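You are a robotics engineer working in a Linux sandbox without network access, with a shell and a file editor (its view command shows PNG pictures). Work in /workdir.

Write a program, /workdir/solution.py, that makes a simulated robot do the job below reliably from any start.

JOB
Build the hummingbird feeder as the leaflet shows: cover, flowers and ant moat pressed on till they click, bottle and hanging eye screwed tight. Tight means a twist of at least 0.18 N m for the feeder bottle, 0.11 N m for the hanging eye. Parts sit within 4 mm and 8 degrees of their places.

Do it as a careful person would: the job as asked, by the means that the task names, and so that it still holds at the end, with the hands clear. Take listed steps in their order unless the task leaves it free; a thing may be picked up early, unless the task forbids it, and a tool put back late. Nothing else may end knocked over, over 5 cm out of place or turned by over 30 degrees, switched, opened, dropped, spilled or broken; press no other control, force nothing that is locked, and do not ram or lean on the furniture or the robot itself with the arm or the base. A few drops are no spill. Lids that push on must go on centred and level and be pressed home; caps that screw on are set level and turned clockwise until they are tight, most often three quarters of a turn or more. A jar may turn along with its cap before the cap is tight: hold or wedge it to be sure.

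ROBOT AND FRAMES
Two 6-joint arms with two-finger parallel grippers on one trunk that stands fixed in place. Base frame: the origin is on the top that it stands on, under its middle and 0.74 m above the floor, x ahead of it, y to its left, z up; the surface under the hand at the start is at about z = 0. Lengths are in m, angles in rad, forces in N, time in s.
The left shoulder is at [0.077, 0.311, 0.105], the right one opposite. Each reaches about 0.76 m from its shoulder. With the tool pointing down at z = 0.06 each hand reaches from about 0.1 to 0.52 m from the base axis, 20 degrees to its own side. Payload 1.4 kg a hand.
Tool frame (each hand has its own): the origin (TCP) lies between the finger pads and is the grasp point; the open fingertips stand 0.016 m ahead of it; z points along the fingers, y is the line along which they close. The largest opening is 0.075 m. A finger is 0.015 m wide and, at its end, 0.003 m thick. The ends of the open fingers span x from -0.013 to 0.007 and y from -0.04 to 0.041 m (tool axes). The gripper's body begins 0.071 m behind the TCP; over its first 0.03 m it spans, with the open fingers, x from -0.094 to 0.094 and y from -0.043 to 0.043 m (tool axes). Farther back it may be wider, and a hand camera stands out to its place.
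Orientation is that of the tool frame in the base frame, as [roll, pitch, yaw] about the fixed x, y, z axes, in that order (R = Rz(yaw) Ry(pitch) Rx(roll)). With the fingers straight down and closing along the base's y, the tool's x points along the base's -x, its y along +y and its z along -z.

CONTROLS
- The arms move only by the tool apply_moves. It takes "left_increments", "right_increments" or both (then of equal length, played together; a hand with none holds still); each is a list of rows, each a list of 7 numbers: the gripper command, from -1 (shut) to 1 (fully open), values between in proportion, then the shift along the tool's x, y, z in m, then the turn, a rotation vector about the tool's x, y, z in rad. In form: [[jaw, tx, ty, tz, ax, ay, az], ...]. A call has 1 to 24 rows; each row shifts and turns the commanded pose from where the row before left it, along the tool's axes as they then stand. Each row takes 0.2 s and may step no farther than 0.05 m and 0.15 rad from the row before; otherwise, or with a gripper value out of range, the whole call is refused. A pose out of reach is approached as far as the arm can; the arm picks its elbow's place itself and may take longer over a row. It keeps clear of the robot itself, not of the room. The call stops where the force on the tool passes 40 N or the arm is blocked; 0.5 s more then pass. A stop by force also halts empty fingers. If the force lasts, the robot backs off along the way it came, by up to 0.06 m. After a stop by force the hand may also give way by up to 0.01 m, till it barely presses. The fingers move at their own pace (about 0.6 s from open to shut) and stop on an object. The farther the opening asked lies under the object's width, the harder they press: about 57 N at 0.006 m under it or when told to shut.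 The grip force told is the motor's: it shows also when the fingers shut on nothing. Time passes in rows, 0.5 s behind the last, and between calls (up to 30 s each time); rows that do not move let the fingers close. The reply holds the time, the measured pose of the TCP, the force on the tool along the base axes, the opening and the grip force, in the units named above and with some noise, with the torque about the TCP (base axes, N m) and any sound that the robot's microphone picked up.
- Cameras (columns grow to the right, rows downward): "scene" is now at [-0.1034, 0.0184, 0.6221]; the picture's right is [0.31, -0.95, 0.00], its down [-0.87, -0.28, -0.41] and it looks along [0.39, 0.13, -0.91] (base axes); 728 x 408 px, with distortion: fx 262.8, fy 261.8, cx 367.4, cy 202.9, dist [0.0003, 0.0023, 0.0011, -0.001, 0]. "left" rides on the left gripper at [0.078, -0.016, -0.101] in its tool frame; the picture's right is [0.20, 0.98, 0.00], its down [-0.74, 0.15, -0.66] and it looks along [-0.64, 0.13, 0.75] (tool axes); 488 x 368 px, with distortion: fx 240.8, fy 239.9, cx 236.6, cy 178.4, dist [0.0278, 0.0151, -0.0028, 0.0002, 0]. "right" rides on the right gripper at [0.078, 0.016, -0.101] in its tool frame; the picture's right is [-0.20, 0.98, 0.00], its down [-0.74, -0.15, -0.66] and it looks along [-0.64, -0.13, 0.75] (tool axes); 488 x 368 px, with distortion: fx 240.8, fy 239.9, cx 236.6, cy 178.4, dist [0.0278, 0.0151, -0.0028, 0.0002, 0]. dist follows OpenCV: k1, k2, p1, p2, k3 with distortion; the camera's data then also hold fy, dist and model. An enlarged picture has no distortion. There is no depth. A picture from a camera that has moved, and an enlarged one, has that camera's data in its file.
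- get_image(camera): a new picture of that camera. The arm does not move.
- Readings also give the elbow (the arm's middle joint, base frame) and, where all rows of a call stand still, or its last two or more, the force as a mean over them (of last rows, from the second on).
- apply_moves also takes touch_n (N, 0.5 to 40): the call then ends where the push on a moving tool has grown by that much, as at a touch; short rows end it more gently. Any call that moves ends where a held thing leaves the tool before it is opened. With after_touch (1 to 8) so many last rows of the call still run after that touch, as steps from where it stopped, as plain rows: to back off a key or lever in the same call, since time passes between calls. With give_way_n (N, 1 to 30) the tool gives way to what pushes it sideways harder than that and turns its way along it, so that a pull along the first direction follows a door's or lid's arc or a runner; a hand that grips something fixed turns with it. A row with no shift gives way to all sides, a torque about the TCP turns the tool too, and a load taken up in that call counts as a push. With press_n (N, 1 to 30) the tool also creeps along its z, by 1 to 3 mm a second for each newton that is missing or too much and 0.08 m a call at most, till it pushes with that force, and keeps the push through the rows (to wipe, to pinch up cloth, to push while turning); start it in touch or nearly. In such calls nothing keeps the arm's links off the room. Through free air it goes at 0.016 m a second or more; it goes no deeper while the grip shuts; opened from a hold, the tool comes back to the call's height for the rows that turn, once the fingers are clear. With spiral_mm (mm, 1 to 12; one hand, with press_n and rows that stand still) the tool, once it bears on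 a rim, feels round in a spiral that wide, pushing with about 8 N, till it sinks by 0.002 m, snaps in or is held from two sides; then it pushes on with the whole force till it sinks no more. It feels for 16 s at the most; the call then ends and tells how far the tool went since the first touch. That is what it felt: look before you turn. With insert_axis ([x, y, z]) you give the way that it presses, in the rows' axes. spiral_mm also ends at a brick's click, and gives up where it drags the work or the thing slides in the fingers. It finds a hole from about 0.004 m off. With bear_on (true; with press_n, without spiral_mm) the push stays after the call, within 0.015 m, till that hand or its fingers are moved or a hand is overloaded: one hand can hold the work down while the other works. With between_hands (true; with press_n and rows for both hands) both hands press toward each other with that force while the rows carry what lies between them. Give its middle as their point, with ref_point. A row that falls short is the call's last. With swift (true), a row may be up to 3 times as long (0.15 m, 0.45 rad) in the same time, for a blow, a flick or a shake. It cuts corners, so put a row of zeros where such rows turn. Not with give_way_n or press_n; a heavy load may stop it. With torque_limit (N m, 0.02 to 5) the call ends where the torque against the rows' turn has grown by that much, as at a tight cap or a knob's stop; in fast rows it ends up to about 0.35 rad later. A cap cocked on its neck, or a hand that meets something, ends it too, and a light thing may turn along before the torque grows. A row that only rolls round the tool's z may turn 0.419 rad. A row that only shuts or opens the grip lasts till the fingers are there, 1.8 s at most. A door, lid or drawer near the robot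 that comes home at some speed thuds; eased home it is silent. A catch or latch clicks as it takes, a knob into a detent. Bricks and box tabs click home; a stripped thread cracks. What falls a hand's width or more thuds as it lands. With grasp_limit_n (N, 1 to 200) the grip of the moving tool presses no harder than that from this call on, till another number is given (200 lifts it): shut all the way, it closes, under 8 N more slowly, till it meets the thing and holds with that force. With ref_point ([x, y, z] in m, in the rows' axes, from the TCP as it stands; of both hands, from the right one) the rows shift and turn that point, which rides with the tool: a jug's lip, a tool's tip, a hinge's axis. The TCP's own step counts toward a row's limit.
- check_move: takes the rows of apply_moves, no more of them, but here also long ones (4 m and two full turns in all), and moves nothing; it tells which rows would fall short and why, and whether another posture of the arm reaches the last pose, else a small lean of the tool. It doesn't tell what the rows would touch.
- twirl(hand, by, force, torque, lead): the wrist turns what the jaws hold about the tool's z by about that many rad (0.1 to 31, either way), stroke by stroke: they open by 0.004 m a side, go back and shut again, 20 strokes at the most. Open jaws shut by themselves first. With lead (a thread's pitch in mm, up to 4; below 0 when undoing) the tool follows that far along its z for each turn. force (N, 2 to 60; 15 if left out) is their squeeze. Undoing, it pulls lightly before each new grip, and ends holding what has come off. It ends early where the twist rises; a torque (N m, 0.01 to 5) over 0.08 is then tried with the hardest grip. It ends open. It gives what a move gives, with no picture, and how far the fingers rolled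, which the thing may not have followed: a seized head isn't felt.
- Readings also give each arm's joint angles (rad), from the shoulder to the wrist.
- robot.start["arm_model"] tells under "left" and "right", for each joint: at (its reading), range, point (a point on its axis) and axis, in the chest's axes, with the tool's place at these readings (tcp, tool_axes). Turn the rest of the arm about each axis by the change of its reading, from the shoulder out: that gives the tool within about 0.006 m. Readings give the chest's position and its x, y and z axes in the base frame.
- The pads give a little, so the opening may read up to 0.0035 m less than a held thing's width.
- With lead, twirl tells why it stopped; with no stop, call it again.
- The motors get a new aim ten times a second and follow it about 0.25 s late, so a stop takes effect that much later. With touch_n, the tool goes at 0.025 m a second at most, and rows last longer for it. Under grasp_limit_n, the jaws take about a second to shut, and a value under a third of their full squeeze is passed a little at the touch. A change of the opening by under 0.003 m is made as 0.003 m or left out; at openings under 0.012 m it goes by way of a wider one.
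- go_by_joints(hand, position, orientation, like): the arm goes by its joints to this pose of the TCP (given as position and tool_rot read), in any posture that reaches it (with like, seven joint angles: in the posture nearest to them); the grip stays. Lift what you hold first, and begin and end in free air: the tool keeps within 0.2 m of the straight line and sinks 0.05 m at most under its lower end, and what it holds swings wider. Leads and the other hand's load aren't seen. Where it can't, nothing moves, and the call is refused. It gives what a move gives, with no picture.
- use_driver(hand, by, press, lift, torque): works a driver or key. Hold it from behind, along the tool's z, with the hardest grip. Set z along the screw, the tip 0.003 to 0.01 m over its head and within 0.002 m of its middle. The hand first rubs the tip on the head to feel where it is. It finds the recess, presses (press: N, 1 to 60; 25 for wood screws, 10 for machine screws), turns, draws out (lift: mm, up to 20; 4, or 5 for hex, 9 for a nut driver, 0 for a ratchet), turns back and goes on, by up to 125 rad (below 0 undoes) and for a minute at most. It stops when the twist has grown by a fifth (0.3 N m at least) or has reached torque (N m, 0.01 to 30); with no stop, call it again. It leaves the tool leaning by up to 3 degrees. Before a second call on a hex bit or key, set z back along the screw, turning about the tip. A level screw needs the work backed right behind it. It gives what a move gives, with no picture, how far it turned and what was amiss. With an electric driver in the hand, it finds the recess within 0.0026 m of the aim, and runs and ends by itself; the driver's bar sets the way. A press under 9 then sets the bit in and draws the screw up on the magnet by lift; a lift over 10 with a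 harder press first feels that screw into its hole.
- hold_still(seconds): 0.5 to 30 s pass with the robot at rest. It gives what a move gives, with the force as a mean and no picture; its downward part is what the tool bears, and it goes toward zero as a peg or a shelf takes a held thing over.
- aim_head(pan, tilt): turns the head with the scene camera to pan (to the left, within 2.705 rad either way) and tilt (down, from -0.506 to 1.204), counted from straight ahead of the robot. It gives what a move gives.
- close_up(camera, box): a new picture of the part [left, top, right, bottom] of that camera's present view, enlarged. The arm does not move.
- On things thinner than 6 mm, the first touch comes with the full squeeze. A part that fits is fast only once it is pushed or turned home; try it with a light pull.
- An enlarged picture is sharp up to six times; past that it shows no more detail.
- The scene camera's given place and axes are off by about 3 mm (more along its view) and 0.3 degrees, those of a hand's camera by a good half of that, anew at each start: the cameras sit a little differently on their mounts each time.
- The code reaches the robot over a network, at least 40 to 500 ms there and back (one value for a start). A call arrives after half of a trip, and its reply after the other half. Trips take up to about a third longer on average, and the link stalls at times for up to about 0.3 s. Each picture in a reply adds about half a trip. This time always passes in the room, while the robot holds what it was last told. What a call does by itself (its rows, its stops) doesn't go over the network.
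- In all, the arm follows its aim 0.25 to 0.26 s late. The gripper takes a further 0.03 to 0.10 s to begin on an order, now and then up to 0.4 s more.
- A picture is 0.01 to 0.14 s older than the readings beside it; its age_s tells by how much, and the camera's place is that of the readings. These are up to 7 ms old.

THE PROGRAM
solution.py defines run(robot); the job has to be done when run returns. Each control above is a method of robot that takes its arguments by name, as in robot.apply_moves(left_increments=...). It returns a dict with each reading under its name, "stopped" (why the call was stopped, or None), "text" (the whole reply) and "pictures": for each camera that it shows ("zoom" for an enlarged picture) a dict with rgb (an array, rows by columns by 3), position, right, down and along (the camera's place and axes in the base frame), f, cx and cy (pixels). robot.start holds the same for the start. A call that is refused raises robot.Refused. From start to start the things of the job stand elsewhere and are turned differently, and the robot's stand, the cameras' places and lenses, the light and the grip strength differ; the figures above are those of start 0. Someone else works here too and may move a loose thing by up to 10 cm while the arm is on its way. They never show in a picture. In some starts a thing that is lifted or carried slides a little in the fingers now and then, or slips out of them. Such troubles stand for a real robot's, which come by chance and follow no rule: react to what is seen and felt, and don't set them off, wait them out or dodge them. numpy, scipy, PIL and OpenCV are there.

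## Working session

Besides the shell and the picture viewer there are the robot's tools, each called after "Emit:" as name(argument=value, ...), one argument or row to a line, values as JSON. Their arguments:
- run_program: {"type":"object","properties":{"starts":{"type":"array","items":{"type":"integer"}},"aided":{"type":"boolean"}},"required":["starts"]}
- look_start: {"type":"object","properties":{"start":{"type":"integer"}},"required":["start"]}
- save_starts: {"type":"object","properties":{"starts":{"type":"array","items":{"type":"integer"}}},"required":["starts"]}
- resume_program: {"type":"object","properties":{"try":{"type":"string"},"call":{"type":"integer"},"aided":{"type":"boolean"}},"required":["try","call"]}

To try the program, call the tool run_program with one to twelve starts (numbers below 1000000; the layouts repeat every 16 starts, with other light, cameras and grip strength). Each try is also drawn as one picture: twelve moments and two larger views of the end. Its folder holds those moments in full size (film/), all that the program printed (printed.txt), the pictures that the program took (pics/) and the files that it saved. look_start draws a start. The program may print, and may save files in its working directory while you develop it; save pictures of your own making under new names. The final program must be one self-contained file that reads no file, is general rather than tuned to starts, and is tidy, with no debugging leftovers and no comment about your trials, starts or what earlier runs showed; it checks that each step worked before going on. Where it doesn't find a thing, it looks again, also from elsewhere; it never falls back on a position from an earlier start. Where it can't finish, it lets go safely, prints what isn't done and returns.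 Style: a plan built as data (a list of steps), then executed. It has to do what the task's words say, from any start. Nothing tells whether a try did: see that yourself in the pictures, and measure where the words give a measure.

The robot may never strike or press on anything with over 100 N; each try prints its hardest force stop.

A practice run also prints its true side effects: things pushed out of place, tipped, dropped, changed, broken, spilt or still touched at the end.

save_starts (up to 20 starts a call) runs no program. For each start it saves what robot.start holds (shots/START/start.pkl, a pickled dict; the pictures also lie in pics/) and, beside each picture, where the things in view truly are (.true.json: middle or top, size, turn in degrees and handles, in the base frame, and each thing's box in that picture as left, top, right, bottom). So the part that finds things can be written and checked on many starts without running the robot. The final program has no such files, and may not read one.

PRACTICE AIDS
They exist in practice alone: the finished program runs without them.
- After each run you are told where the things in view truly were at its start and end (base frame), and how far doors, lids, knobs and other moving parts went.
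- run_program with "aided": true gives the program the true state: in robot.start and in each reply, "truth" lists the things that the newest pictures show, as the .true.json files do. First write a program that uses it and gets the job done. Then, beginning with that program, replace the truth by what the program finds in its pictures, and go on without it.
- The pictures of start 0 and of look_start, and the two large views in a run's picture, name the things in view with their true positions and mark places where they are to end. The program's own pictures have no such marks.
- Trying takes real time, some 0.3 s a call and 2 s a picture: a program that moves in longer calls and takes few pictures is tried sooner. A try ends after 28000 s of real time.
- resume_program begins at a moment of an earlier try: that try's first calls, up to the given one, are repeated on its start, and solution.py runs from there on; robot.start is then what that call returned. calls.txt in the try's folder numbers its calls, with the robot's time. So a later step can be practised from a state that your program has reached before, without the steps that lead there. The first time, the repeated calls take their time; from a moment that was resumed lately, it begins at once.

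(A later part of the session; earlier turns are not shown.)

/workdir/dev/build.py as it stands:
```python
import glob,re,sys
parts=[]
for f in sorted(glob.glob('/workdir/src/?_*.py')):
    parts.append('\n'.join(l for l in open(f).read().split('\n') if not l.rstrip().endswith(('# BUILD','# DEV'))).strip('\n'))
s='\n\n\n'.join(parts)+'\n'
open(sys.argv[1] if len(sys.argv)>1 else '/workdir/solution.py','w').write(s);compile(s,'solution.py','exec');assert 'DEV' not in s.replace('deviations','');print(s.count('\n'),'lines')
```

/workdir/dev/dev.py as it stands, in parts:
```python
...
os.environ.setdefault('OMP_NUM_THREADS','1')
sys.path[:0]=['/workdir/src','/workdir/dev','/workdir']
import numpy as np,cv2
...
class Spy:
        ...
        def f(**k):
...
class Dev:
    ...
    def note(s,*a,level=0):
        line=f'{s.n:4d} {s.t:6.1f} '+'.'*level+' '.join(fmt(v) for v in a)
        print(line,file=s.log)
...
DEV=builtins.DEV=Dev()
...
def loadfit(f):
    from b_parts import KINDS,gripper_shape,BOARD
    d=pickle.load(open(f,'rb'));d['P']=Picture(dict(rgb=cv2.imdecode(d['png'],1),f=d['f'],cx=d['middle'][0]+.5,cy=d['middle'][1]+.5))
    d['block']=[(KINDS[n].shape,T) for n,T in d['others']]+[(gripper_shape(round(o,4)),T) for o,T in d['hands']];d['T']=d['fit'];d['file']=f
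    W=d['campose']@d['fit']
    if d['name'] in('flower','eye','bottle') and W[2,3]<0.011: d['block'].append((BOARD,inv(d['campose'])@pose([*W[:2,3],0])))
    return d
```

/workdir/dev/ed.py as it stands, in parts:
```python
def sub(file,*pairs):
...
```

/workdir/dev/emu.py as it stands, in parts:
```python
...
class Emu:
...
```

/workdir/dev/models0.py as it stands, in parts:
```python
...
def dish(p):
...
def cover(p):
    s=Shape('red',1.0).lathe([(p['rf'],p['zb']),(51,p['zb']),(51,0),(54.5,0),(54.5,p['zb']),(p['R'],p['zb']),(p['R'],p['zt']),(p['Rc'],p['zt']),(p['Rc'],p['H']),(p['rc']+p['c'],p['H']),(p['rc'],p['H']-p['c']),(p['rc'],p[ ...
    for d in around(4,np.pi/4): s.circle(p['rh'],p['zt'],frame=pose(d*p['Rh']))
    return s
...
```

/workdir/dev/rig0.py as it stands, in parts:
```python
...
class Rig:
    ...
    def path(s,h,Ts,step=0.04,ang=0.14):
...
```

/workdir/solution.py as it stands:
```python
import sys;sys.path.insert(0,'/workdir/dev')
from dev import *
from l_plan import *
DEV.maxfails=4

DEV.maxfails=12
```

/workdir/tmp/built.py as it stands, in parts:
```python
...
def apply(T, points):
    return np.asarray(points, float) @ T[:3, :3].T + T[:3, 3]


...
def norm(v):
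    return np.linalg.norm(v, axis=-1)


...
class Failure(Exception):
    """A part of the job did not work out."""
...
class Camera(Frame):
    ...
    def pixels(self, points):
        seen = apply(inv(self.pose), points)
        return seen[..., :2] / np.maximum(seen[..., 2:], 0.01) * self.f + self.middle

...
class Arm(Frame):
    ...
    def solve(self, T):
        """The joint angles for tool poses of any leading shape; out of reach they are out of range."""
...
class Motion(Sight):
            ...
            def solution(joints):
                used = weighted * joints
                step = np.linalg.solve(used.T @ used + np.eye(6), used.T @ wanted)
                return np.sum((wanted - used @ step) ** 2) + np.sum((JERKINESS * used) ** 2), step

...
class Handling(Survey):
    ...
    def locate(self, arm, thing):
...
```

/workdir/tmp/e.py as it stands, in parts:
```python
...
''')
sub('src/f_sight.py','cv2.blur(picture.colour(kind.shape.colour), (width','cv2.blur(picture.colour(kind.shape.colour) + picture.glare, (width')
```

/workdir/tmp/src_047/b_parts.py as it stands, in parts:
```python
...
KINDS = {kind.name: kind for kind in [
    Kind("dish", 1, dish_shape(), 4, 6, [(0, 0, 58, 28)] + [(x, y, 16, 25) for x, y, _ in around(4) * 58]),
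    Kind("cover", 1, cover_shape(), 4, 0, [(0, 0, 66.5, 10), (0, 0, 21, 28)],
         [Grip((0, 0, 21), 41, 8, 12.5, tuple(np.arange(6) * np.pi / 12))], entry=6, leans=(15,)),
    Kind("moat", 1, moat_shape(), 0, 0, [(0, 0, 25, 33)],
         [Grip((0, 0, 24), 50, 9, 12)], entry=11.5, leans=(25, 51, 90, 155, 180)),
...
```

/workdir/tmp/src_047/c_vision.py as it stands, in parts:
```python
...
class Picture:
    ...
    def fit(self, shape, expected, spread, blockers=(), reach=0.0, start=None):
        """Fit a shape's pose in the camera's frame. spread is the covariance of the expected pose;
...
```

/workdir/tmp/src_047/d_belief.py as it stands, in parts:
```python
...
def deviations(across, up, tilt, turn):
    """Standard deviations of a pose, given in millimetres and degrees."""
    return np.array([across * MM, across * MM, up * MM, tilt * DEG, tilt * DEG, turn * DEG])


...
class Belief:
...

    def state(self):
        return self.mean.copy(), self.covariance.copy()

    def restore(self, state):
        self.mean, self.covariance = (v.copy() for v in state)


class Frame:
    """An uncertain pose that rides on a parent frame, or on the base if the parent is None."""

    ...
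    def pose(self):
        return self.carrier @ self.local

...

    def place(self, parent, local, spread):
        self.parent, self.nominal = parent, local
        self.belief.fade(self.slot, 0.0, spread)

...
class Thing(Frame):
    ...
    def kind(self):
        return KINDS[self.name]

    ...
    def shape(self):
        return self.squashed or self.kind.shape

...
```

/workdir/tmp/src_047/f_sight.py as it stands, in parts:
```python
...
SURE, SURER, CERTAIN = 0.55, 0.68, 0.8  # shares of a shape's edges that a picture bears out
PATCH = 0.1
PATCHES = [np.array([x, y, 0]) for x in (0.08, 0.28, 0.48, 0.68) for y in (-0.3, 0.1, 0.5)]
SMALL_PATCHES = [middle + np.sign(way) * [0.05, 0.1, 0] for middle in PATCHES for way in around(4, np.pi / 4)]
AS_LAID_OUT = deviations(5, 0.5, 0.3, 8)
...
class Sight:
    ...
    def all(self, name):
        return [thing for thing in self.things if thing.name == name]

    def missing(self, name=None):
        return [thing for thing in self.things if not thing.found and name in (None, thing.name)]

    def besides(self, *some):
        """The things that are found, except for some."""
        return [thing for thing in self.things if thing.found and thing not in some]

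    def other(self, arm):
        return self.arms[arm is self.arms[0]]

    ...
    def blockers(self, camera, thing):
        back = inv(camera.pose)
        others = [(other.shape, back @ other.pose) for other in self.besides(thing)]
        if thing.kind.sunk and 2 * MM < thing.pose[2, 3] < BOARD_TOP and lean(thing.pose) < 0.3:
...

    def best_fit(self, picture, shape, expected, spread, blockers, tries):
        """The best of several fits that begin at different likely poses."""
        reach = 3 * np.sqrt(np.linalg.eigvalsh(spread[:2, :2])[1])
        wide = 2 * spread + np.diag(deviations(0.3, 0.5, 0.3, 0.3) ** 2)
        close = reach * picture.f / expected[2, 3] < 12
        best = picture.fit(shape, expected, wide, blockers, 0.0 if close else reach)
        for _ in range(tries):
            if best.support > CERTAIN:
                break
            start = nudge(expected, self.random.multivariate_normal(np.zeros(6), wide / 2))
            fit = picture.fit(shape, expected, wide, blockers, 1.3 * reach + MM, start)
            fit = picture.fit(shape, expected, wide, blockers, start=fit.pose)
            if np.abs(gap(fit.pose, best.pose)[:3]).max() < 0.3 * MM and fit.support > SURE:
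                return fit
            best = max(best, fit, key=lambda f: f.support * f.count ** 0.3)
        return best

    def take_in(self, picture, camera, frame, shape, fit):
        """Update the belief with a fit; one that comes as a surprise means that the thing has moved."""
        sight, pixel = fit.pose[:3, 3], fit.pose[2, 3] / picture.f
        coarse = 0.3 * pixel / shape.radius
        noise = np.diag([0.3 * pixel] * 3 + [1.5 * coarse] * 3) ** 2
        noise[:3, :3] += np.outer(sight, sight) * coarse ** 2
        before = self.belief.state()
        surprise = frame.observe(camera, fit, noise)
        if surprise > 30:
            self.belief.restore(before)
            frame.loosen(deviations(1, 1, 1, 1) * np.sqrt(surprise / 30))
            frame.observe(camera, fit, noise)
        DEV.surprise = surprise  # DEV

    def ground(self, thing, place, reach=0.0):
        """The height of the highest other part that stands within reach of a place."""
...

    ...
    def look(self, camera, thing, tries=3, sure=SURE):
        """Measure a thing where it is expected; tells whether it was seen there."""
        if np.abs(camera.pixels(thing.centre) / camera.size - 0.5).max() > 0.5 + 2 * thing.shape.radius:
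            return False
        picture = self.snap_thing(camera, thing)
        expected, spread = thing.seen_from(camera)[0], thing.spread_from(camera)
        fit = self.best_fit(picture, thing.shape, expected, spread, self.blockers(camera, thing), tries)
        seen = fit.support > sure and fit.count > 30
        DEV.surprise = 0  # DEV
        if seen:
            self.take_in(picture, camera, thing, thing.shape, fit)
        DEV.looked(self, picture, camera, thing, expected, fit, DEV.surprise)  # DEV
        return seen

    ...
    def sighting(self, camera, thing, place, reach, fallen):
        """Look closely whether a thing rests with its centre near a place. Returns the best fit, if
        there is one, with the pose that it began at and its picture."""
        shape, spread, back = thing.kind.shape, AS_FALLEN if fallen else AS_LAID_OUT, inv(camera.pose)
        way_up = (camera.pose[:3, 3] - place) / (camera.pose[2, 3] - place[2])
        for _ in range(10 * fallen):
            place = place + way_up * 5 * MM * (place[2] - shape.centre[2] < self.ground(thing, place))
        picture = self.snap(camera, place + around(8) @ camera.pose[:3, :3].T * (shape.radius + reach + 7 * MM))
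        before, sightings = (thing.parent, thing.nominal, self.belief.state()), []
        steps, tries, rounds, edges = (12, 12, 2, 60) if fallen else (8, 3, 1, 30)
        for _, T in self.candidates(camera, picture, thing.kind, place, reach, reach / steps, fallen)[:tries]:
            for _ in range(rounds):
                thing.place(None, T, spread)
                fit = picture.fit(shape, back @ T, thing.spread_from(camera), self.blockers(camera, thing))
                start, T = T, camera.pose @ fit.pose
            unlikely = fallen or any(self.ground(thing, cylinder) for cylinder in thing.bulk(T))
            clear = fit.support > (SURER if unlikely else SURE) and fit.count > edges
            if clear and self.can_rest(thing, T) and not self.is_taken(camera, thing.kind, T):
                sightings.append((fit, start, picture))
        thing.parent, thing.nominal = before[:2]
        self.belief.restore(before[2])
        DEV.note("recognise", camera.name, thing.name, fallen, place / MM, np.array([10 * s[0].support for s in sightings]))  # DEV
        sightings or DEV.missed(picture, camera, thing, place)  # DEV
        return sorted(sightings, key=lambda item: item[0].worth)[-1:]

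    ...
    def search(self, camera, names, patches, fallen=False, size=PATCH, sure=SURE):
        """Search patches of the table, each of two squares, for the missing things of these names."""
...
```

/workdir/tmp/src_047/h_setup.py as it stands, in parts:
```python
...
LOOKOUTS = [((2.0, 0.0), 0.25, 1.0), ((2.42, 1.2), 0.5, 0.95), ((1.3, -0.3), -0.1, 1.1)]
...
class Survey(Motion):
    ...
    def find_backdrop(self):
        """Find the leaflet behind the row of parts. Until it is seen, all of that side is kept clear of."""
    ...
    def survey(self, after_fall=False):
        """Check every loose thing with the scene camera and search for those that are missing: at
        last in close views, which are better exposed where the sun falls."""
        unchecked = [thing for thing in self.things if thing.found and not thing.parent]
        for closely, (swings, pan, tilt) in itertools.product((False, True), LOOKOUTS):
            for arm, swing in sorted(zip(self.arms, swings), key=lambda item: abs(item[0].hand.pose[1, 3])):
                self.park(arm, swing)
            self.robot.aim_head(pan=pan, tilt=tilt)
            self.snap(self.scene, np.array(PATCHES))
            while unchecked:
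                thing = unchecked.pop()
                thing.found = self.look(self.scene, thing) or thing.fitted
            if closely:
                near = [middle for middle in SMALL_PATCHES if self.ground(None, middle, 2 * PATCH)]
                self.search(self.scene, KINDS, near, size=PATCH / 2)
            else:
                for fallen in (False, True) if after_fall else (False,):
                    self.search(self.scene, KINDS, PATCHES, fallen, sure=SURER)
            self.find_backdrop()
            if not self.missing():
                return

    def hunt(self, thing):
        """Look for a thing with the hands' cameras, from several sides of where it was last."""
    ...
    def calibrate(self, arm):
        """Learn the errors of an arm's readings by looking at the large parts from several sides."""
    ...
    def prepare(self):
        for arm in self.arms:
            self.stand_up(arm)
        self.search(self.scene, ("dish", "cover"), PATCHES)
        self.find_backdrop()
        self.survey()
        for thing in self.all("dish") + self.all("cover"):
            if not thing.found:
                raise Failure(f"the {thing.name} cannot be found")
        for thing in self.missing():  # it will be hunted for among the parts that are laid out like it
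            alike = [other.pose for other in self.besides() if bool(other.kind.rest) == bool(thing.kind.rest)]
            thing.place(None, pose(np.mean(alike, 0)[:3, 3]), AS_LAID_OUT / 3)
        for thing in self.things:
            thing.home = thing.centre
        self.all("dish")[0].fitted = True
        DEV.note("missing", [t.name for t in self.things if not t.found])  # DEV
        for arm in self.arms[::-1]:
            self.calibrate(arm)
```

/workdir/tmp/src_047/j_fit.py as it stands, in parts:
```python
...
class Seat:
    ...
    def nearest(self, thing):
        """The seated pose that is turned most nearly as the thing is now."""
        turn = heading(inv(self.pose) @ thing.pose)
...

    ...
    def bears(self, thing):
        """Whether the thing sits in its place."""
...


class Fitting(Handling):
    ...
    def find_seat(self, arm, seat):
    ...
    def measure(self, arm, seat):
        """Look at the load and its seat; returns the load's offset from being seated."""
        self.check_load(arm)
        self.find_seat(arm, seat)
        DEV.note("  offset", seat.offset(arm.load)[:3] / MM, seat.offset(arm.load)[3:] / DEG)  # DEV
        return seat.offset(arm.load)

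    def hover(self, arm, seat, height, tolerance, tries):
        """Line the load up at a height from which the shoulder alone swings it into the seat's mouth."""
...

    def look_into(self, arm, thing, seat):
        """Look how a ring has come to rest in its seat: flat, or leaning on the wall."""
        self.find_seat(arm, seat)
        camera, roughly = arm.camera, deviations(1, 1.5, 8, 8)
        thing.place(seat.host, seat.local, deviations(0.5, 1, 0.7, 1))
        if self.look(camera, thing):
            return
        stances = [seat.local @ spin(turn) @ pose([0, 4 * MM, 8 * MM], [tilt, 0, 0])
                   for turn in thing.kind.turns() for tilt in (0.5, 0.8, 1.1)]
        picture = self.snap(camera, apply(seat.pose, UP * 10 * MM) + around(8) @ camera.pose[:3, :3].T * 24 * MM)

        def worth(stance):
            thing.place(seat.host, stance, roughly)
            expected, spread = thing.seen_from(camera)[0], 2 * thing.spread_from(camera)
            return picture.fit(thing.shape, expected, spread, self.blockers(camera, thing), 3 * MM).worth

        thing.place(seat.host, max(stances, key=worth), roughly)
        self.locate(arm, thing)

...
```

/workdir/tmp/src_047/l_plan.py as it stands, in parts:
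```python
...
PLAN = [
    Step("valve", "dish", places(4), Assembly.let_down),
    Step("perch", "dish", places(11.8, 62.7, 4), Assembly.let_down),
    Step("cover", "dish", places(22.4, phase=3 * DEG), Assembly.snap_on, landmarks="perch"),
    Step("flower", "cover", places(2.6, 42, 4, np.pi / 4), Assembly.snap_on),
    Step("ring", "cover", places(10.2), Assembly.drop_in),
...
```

View /workdir/tmp/a.png

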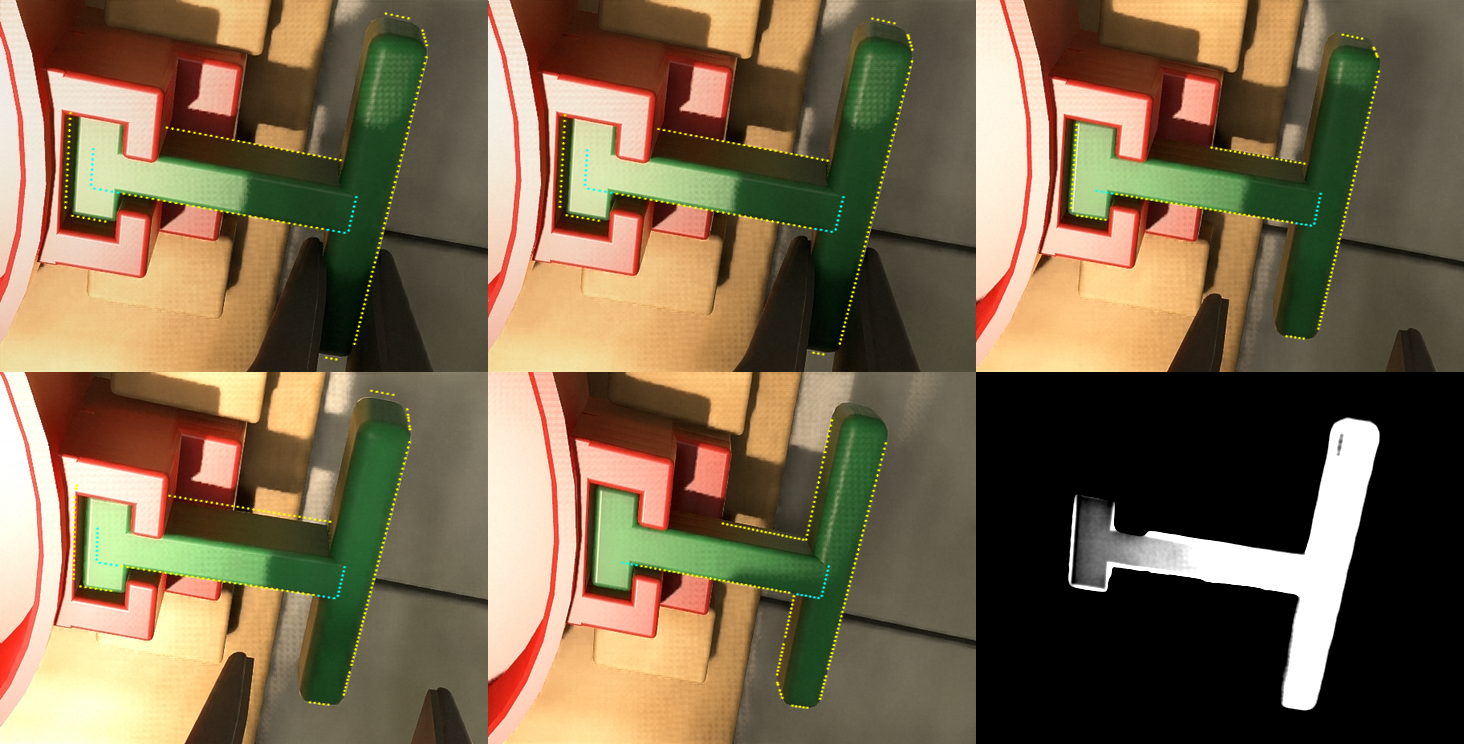

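```bash
cd /workdir; grep -E "flower" runs/047_start212/log.txt | awk '($1>715 && $1<725)' | cut -c1-140; grep -E "flower" runs/047_start212/log.txt | awk '($1>1511)' | cut -c1-140 | grep -v "\[\]$" | head -14;  grep -E "recognise scene flower" runs/047_start212/log.txt | awk '$1<256' | cut -c1-80 | awk '{gsub(/\[/,"",$7); if ($7>290 && $7<350 && $8>480 && $8<540) print}'; F=runs/047_start212/fits; ls $F | grep flower | grep jpg| awk '$1>"1511"' | tail -32 | head -22 | tr '\n' ' '
```

```text
 718  628.5 .look left flower sup 0.18 236 sur 0 d [-1.3 -0.3 -0.9] [0.0 -2.1 1.1] at [358.2 382.0 7.6] 0.00
 719  628.5 .look left flower sup 0.20 243 sur 0 d [-17.2 12.1 15.6] [-0.3 -1.6 8.4] at [358.2 382.0 7.6] 0.00
 720  628.5 .look left flower sup 0.83 184 sur 23 d [29.4 -3.4 -13.3] [-0.7 4.9 -1.8] at [336.1 403.0 6.7] 0.25
1725 1675.0 .look left flower sup 0.14 206 sur 0 d [-3.4 2.6 0.7] [-0.5 -0.0 -0.0] at [335.4 403.7 6.0] 0.03
1726 1675.0 .look left flower sup 0.20 195 sur 0 d [9.1 -5.7 -1.4] [-1.1 -5.9 -0.0] at [335.4 403.7 6.0] 0.03
1727 1675.0 .look left flower sup 0.28 189 sur 0 d [10.5 -6.5 -0.6] [0.5 -0.0 2.1] at [335.4 403.7 6.0] 0.03
1731 1675.0 recognise left flower True [332.9 516.2 25.0] [8.1 8.1]
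1731 1675.0 .look left flower sup 0.81 181 sur 0 d [0.0 0.0 0.0] [0.0 0.0 0.0] at [325.3 513.5 5.7] 0.39
1731 1675.0 CARRY flower 2.03 left 0.00 False
1734 1693.5 .look left flower sup 0.95 192 sur 1 d [0.0 0.6 -0.6] [-0.0 0.1 0.1] at [325.2 513.4 6.3] 0.36
1736 1695.4 .look left flower sup 0.91 197 sur 1 d [0.0 0.1 -0.3] [0.2 -0.0 -0.1] at [325.2 513.4 6.4] 0.35
1738 1698.2 .look left flower sup 0.94 209 sur 4 d [-0.3 -0.3 -0.5] [0.1 -0.0 0.0] at [325.5 513.3 6.4] 0.37
1742 1702.2 .look left flower sup 0.88 206 sur 4 d [0.5 0.2 0.2] [-0.0 0.1 0.2] at [325.3 513.2 6.5] 0.33
1743 1703.8 gripped flower 26.60 28
1745 1706.6 .look left flower sup 0.94 197 sur 2 d [-0.5 0.5 -0.2] [0.2 0.9 -0.7] at [0.1 0.1 27.5] 0.20
1747 1712.5 .look left flower sup 0.95 200 sur 0 d [0.0 -0.0 0.1] [-0.0 0.0 -0.0] at [0.1 0.1 27.6] 0.72
1750 1715.5 .look left flower sup 0.96 201 sur 0 d [0.0 -0.0 0.0] [-0.0 0.0 -0.0] at [0.1 0.1 27.6] 0.41
48 31.9 recognise scene flower False 302.5 500.0 15.2] []
78 70.8 recognise scene flower False 302.5 505.0 15.2] []
83 70.8 recognise scene flower False 300.0 537.5 15.2] []
151 104.5 recognise scene flower False 313.8 508.7 15.2] []
152 104.5 recognise scene flower False 298.8 531.2 15.2] []
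198 127.8 recognise scene flower False 313.8 510.0 15.2] []
203 127.8 recognise scene flower False 298.8 531.2 15.2] []
1677_missflower.jpg 1678_missflower.jpg 1679_missflower.jpg 1680_missflower.jpg 1681_missflower.jpg 1713_missflower.jpg 1714_missflower.jpg 1715_missflower.jpg 1716_missflower.jpg 1717_missflower.jpg 1718_missflower.jpg 1719_missflower.jpg 1720_missflower.jpg 1721_missflower.jpg 1722_missflower.jpg 1725_flower.jpg 1726_flower.jpg 1727_flower.jpg 1729_missflower.jpg 1730_missflower.jpg 1731_flower.jpg 1734_flower.jpg 
```

```bash
cd /workdir; cat > tmp/e1.py <<'E'
import sys;sys.path.insert(0,'/workdir/dev')
from ed import sub
sub('src/d_belief.py','''
    def state(self):
        return self.mean.copy(), self.covariance.copy()

    def restore(self, state):
        self.mean, self.covariance = (v.copy() for v in state)
''','',
'''    def place(self, parent, local, spread):
''','''    def state(self):
        """All that is believed now, to go back to after trying a guess about this frame."""
        return self.parent, self.nominal, self.belief.mean.copy(), self.belief.covariance.copy()

    def restore(self, state):
        self.parent, self.nominal, self.belief.mean, self.belief.covariance = state

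    def place(self, parent, local, spread):
''')
sub('src/f_sight.py',
'''        before = self.belief.state()
        surprise''','''        before = frame.state()
        surprise''',
'''            self.belief.restore(before)
            frame.loosen''','''            frame.restore(before)
            frame.loosen''',
'''        before = self.belief.state()
        for spread''','''        before = thing.state()
        for spread''',
'''        self.belief.restore(before)
        return False''','''        thing.restore(before)
        return False''',
'before, sightings = (thing.parent, thing.nominal, self.belief.state()), []','before, sightings = thing.state(), []',
'''        thing.parent, thing.nominal = before[:2]
        self.belief.restore(before[2])
''','''        thing.restore(before)
''',
'def best_fit(self, picture, shape, expected, spread, blockers, tries):','def best_fit(self, picture, shape, expected, spread, blockers, tries, sure=SURE):',
'< 0.3 * MM and fit.support > SURE:','< 0.3 * MM and fit.support > sure:',
'''self.blockers(camera, thing), tries)
        seen = fit.support > sure and fit.count > 30
''','''self.blockers(camera, thing), tries, sure)
        centre = apply(camera.pose @ fit.pose, thing.shape.centre)
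        twin = any(norm(other.centre - centre) < 8 * MM for other in self.besides(thing) if other.name == thing.name)
        seen = fit.support > sure and fit.count > 30 and not twin
''')
sub('src/h_setup.py',
'''        for closely, (swings, pan, tilt) in itertools.product((False, True), LOOKOUTS):
''','''        for count, (swings, pan, tilt) in enumerate(LOOKOUTS + LOOKOUTS[:1]):
''',
('            if closely:','            self.find_backdrop()\n            if not self.missing'),'''            if count < len(LOOKOUTS):
                for fallen in (False, True) if after_fall else (False,):
                    self.search(self.scene, KINDS, PATCHES, fallen, sure=SURER)
            else:
                near = [middle for middle in SMALL_PATCHES if self.ground(None, middle, 2 * PATCH)]
                self.search(self.scene, KINDS, near, size=PATCH / 2, sure=(SURE + SURER) / 2)
''',
('        for thing in self.all("dish") + self.all("cover"):\n            if not',''),'''        dish, cover = self.all("dish") + self.all("cover")
        if not (dish.found and cover.found):
            raise Failure("the dish or the cover cannot be found")
        dish.fitted = True
        for thing in self.missing():  # it is hunted for among the parts that are laid out like it
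            alike = [other for other in self.besides(dish) if bool(other.kind.rest) == bool(thing.kind.rest)]
            thing.place(None, pose(np.mean([other.pose[:3, 3] for other in alike or [dish]], 0)), AS_LAID_OUT / 3)
        DEV.note("missing", [t.name for t in self.things if not t.found])  # DEV
        for arm in self.arms[::-1]:
            self.calibrate(arm)
        for thing in self.things:
            if not thing.found:
                with suppress(Failure):
                    self.hunt(thing)
            thing.home = thing.centre
''')
sub('src/j_fit.py',
('    def look_into(self','        stances = [seat.local'),'''    def seen_seated(self, arm, thing, seat, tilt, sure):
        """Whether a thing shows where it would be if it were seated, tilted by about so many degrees."""
        before = thing.state()
        thing.place(seat.host, inv(seat.host.pose) @ seat.nearest(thing), deviations(0.5, 1, tilt, 1))
        seen = self.look(arm.camera, thing, 12, sure)
        if not seen:
            thing.restore(before)
        return seen

    def look_into(self, arm, thing, seat):
        """Look how a ring has come to rest in its seat: flat, or leaning on the wall."""
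        self.find_seat(arm, seat)
        if self.seen_seated(arm, thing, seat, 0.7, SURE):
            return
        camera, roughly = arm.camera, deviations(1, 1.5, 8, 8)
''')
sub('src/l_plan.py','''            self.find_seat(arm, seat)
            self.locate(arm, thing)
        DEV.note("off"''','''            self.find_seat(arm, seat)
            sits = self.look(arm.camera, thing) and seat.bears(thing)
            if not (sits or self.seen_seated(arm, thing, seat, 3, CERTAIN)):
                self.locate(arm, thing)
        DEV.note("off"''')
E
python3 tmp/e1.py; grep -n "belief.state\|belief.restore" src/*.py dev/*.py; cat > tmp/p2.py <<'E'
import sys;sys.path.insert(0,'/workdir/dev')
from dev import *
from l_plan import *
w=Sight.__new__(Sight);w.random=np.random.default_rng(0)
for n in (483,763,869):
  for k in range(3):
    d=loadfit(f'runs/047_start212/fits/{n:04d}_perch.pkl');P=d['P'];D=[T for a,T in d['others'] if a=='dish'][0]
    S=min((D@p for p in PLAN[1].places),key=lambda S:norm(S[:3,3]-d['fit'][:3,3]));sh=KINDS['perch'].shape
    R=np.kron(np.eye(2),S[:3,:3]);f=w.best_fit(P,sh,S,R@np.diag(deviations(.5,1,3,1)**2)@R.T,d['block'],12,CERTAIN)
    o=gap(np.eye(4),inv(S)@f.pose);print(n,'%.2f'%f.support,f.count,(o[:3]/MM).round(1),(o[3:]/DEG).round(1))
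E
python3 tmp/p2.py; for x in "201 175 230" "226 192 245"; do set -- $x; W=130 bash dev/lg.sh 047_start$1 $2 $3 | grep -E "perch" | grep -v "\[\]$" | head -12; done
```

```text
483 0.89 174 [-0.2  0.1  0.2] [1.  3.4 0.3]
483 0.89 174 [-0.2  0.1  0.2] [1.  3.4 0.3]
483 0.89 174 [-0.2  0.1  0.2] [1.  3.4 0.3]
763 0.89 181 [-0.3 -0.3  0.7] [0.6 4.1 0.2]
763 0.92 171 [-0.3 -0.4  0.7] [0.3 4.5 0.1]
763 0.84 182 [-0.3 -0.1  1. ] [0.8 4.  0.2]
869 0.90 166 [-0.5  0.6  1.4] [1.7 3.  0.7]
869 0.94 165 [-0.5  0.5  1.6] [1.7 3.2 0.7]
869 0.81 154 [ 0.1 -0.6 -1. ] [-0.6  4.5  0.1]
180 CARRY perch 1.63 left -0.10 False
183 .look left perch sup 0.09 206 sur 0 d [2.9 -0.9 0.7] [-0.0 0.0 0.3] at [442.9 -63.2 0.0] 0.18
184 .look left perch sup 0.21 185 sur 0 d [14.2 -0.2 -4.5] [-2.7 -1.8 10.2] at [442.9 -63.2 0.0] 0.18
185 .look left perch sup 0.33 181 sur 0 d [-5.7 20.6 -2.9] [22.4 11.9 2.5] at [442.9 -63.2 0.0] 0.18
186 FAILURE the perch is not where it was
204 .look scene perch sup 0.94 126 sur 1 d [0.0 0.0 -0.1] [0.1 -0.3 0.1] at [322.9 -15.3 0.0] 0.20
205 .look scene perch sup 0.99 128 sur 0 d [0.2 -0.0 0.2] [0.2 0.0 0.1] at [445.8 -285.7 -0.0] 0.14
206 .look scene perch sup 0.99 129 sur 0 d [-0.0 0.0 -0.4] [0.0 -0.0 -0.0] at [451.8 -173.3 0.0] 0.03
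223 recognise scene perch False [410.0 32.5 4.8] [8.6 8.6 8.6]
223 .look scene perch sup 0.86 158 sur 0 d [0.0 0.0 0.0] [0.0 0.0 0.0] at [422.1 22.8 0.0] 0.07
223 CARRY perch 3.14 left 0.10 False
226 .look left perch sup 0.88 221 sur 2 d [0.4 0.2 -0.2] [0.5 0.4 -0.2] at [421.9 22.8 0.1] 0.29
195 .look left perch sup 0.90 176 sur 10 d [0.6 0.6 -1.3] [0.4 3.1 3.0] at [62.5 -0.6 13.9] 4.30
195 off perch [-0.2 -0.6 2.1] [-1.1 4.1 -0.1] 0
195 CARRY perch 1.67 left 0.30 False
199 .look left perch sup 0.12 212 sur 0 d [-0.6 -3.3 -0.7] [0.2 0.2 -0.1] at [374.0 -101.4 0.0] 0.07
200 .look left perch sup 0.21 204 sur 0 d [-1.8 -4.9 -3.6] [-3.6 -2.1 7.3] at [374.0 -101.4 0.0] 0.07
201 .look left perch sup 0.25 223 sur 0 d [10.8 -3.0 5.8] [-4.5 20.5 3.2] at [374.0 -101.4 0.0] 0.07
202 FAILURE the perch is not where it was
219 .look scene perch sup 0.97 124 sur 0 d [0.0 0.0 -0.0] [0.2 -0.1 0.0] at [511.0 -165.2 0.0] 0.13
236 recognise scene perch False [310.0 -195.0 4.8] [9.7 9.6]
236 .look scene perch sup 0.97 168 sur 0 d [0.0 0.0 0.0] [0.0 0.0 0.0] at [324.9 -188.9 0.0] 0.10
236 CARRY perch 1.63 right 0.20 False
239 .look right perch sup 0.92 212 sur 2 d [0.2 0.4 0.2] [0.5 -0.1 -0.0] at [324.7 -188.8 0.1] 0.15
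```

```bash
cd /workdir; cat > tmp/em6.py <<'E'
import sys;sys.path.insert(0,'/workdir/dev')
from emu import *
e=Emu('runs/046_start218');w=e.w;P=w.backdrop[0]
c=np.array([np.linalg.solve(np.array([P[0,:3],P[i,:3],[0,0,1]]),[-P[0,3],-P[i,3],z]) for i,z in((3,.265),(2,.265),(2,0),(3,0))])
H=cv2.getPerspectiveTransform((w.scene.pixels(c)*6).astype(np.float32),np.float32([(0,0),(1260,0),(1260,915),(0,915)]))
cv2.imwrite('tmp/a.png',cv2.warpPerspective(e.M[...,::-1],H,(1260,915),flags=cv2.INTER_CUBIC))
E
python3 tmp/em6.py; python3 dev/build.py tmp/built.py; awk 'length>120' tmp/built.py; python3 tmp/un.py | head -3; grep -n "DEV\|BUILD\|pickle\|open(" tmp/built.py
```

```text
2422 lines
unused def run
unused const _
free? run failure; free? route rated; free? play refusal; free? trim solution; free? hover goal; free? look_into worth; unused local let_down step
```

View /workdir/tmp/a.png

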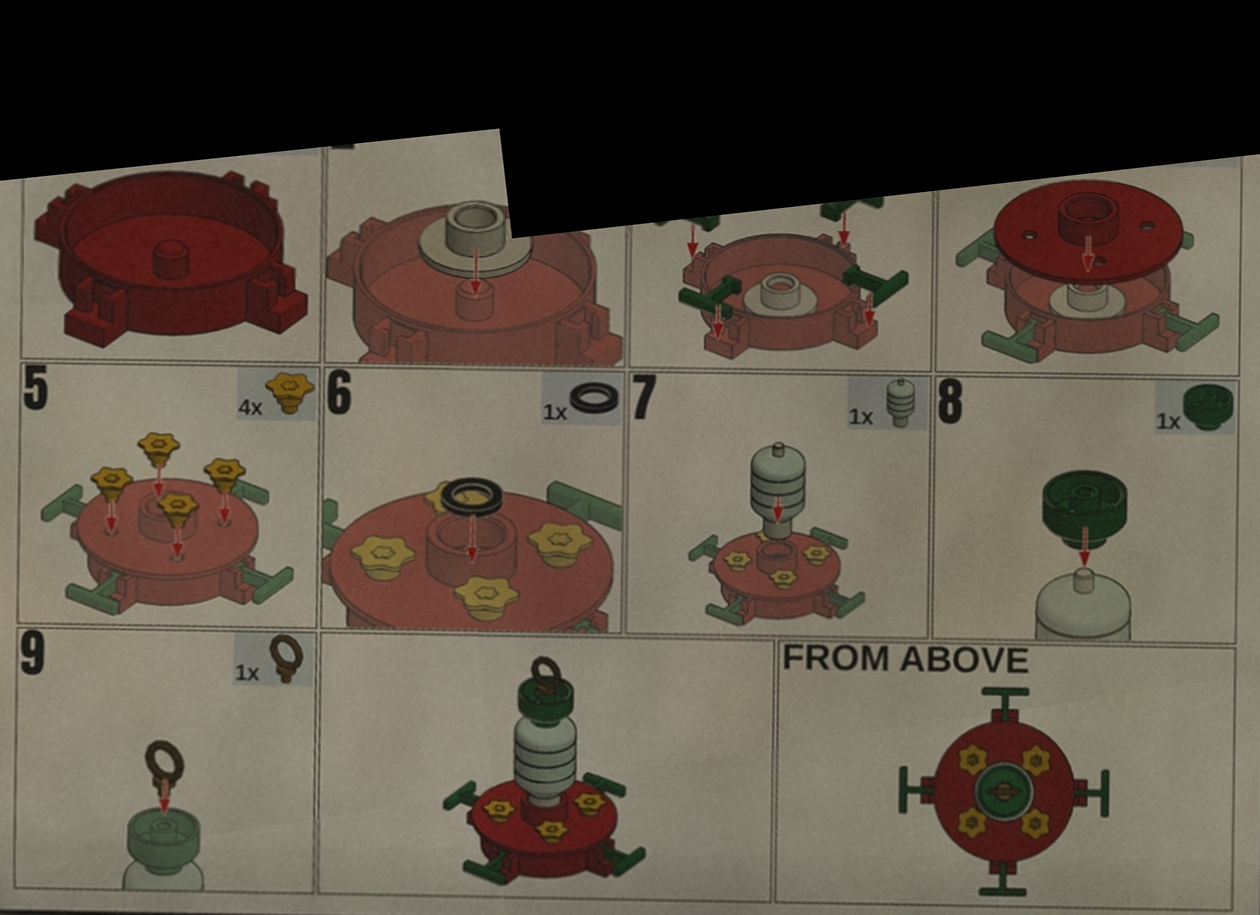

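```bash
cd /workdir; python3 dev/build.py; cp -r src tmp/src_048; cp solution.py tmp/solution_048.py; (cd /tmp && python3 -c "
import importlib.util,sys
s=importlib.util.spec_from_file_location('sol','/workdir/solution.py');m=importlib.util.module_from_spec(s);s.loader.exec_module(m);print(m.run,len(m.PLAN))
g={};exec(open('/workdir/solution.py').read(),g);print(g['run'])"); sync
```

```text
2422 lines
<function run at 0x7faf064b2f20> 8
<function run at 0x7faf042c85e0>
```

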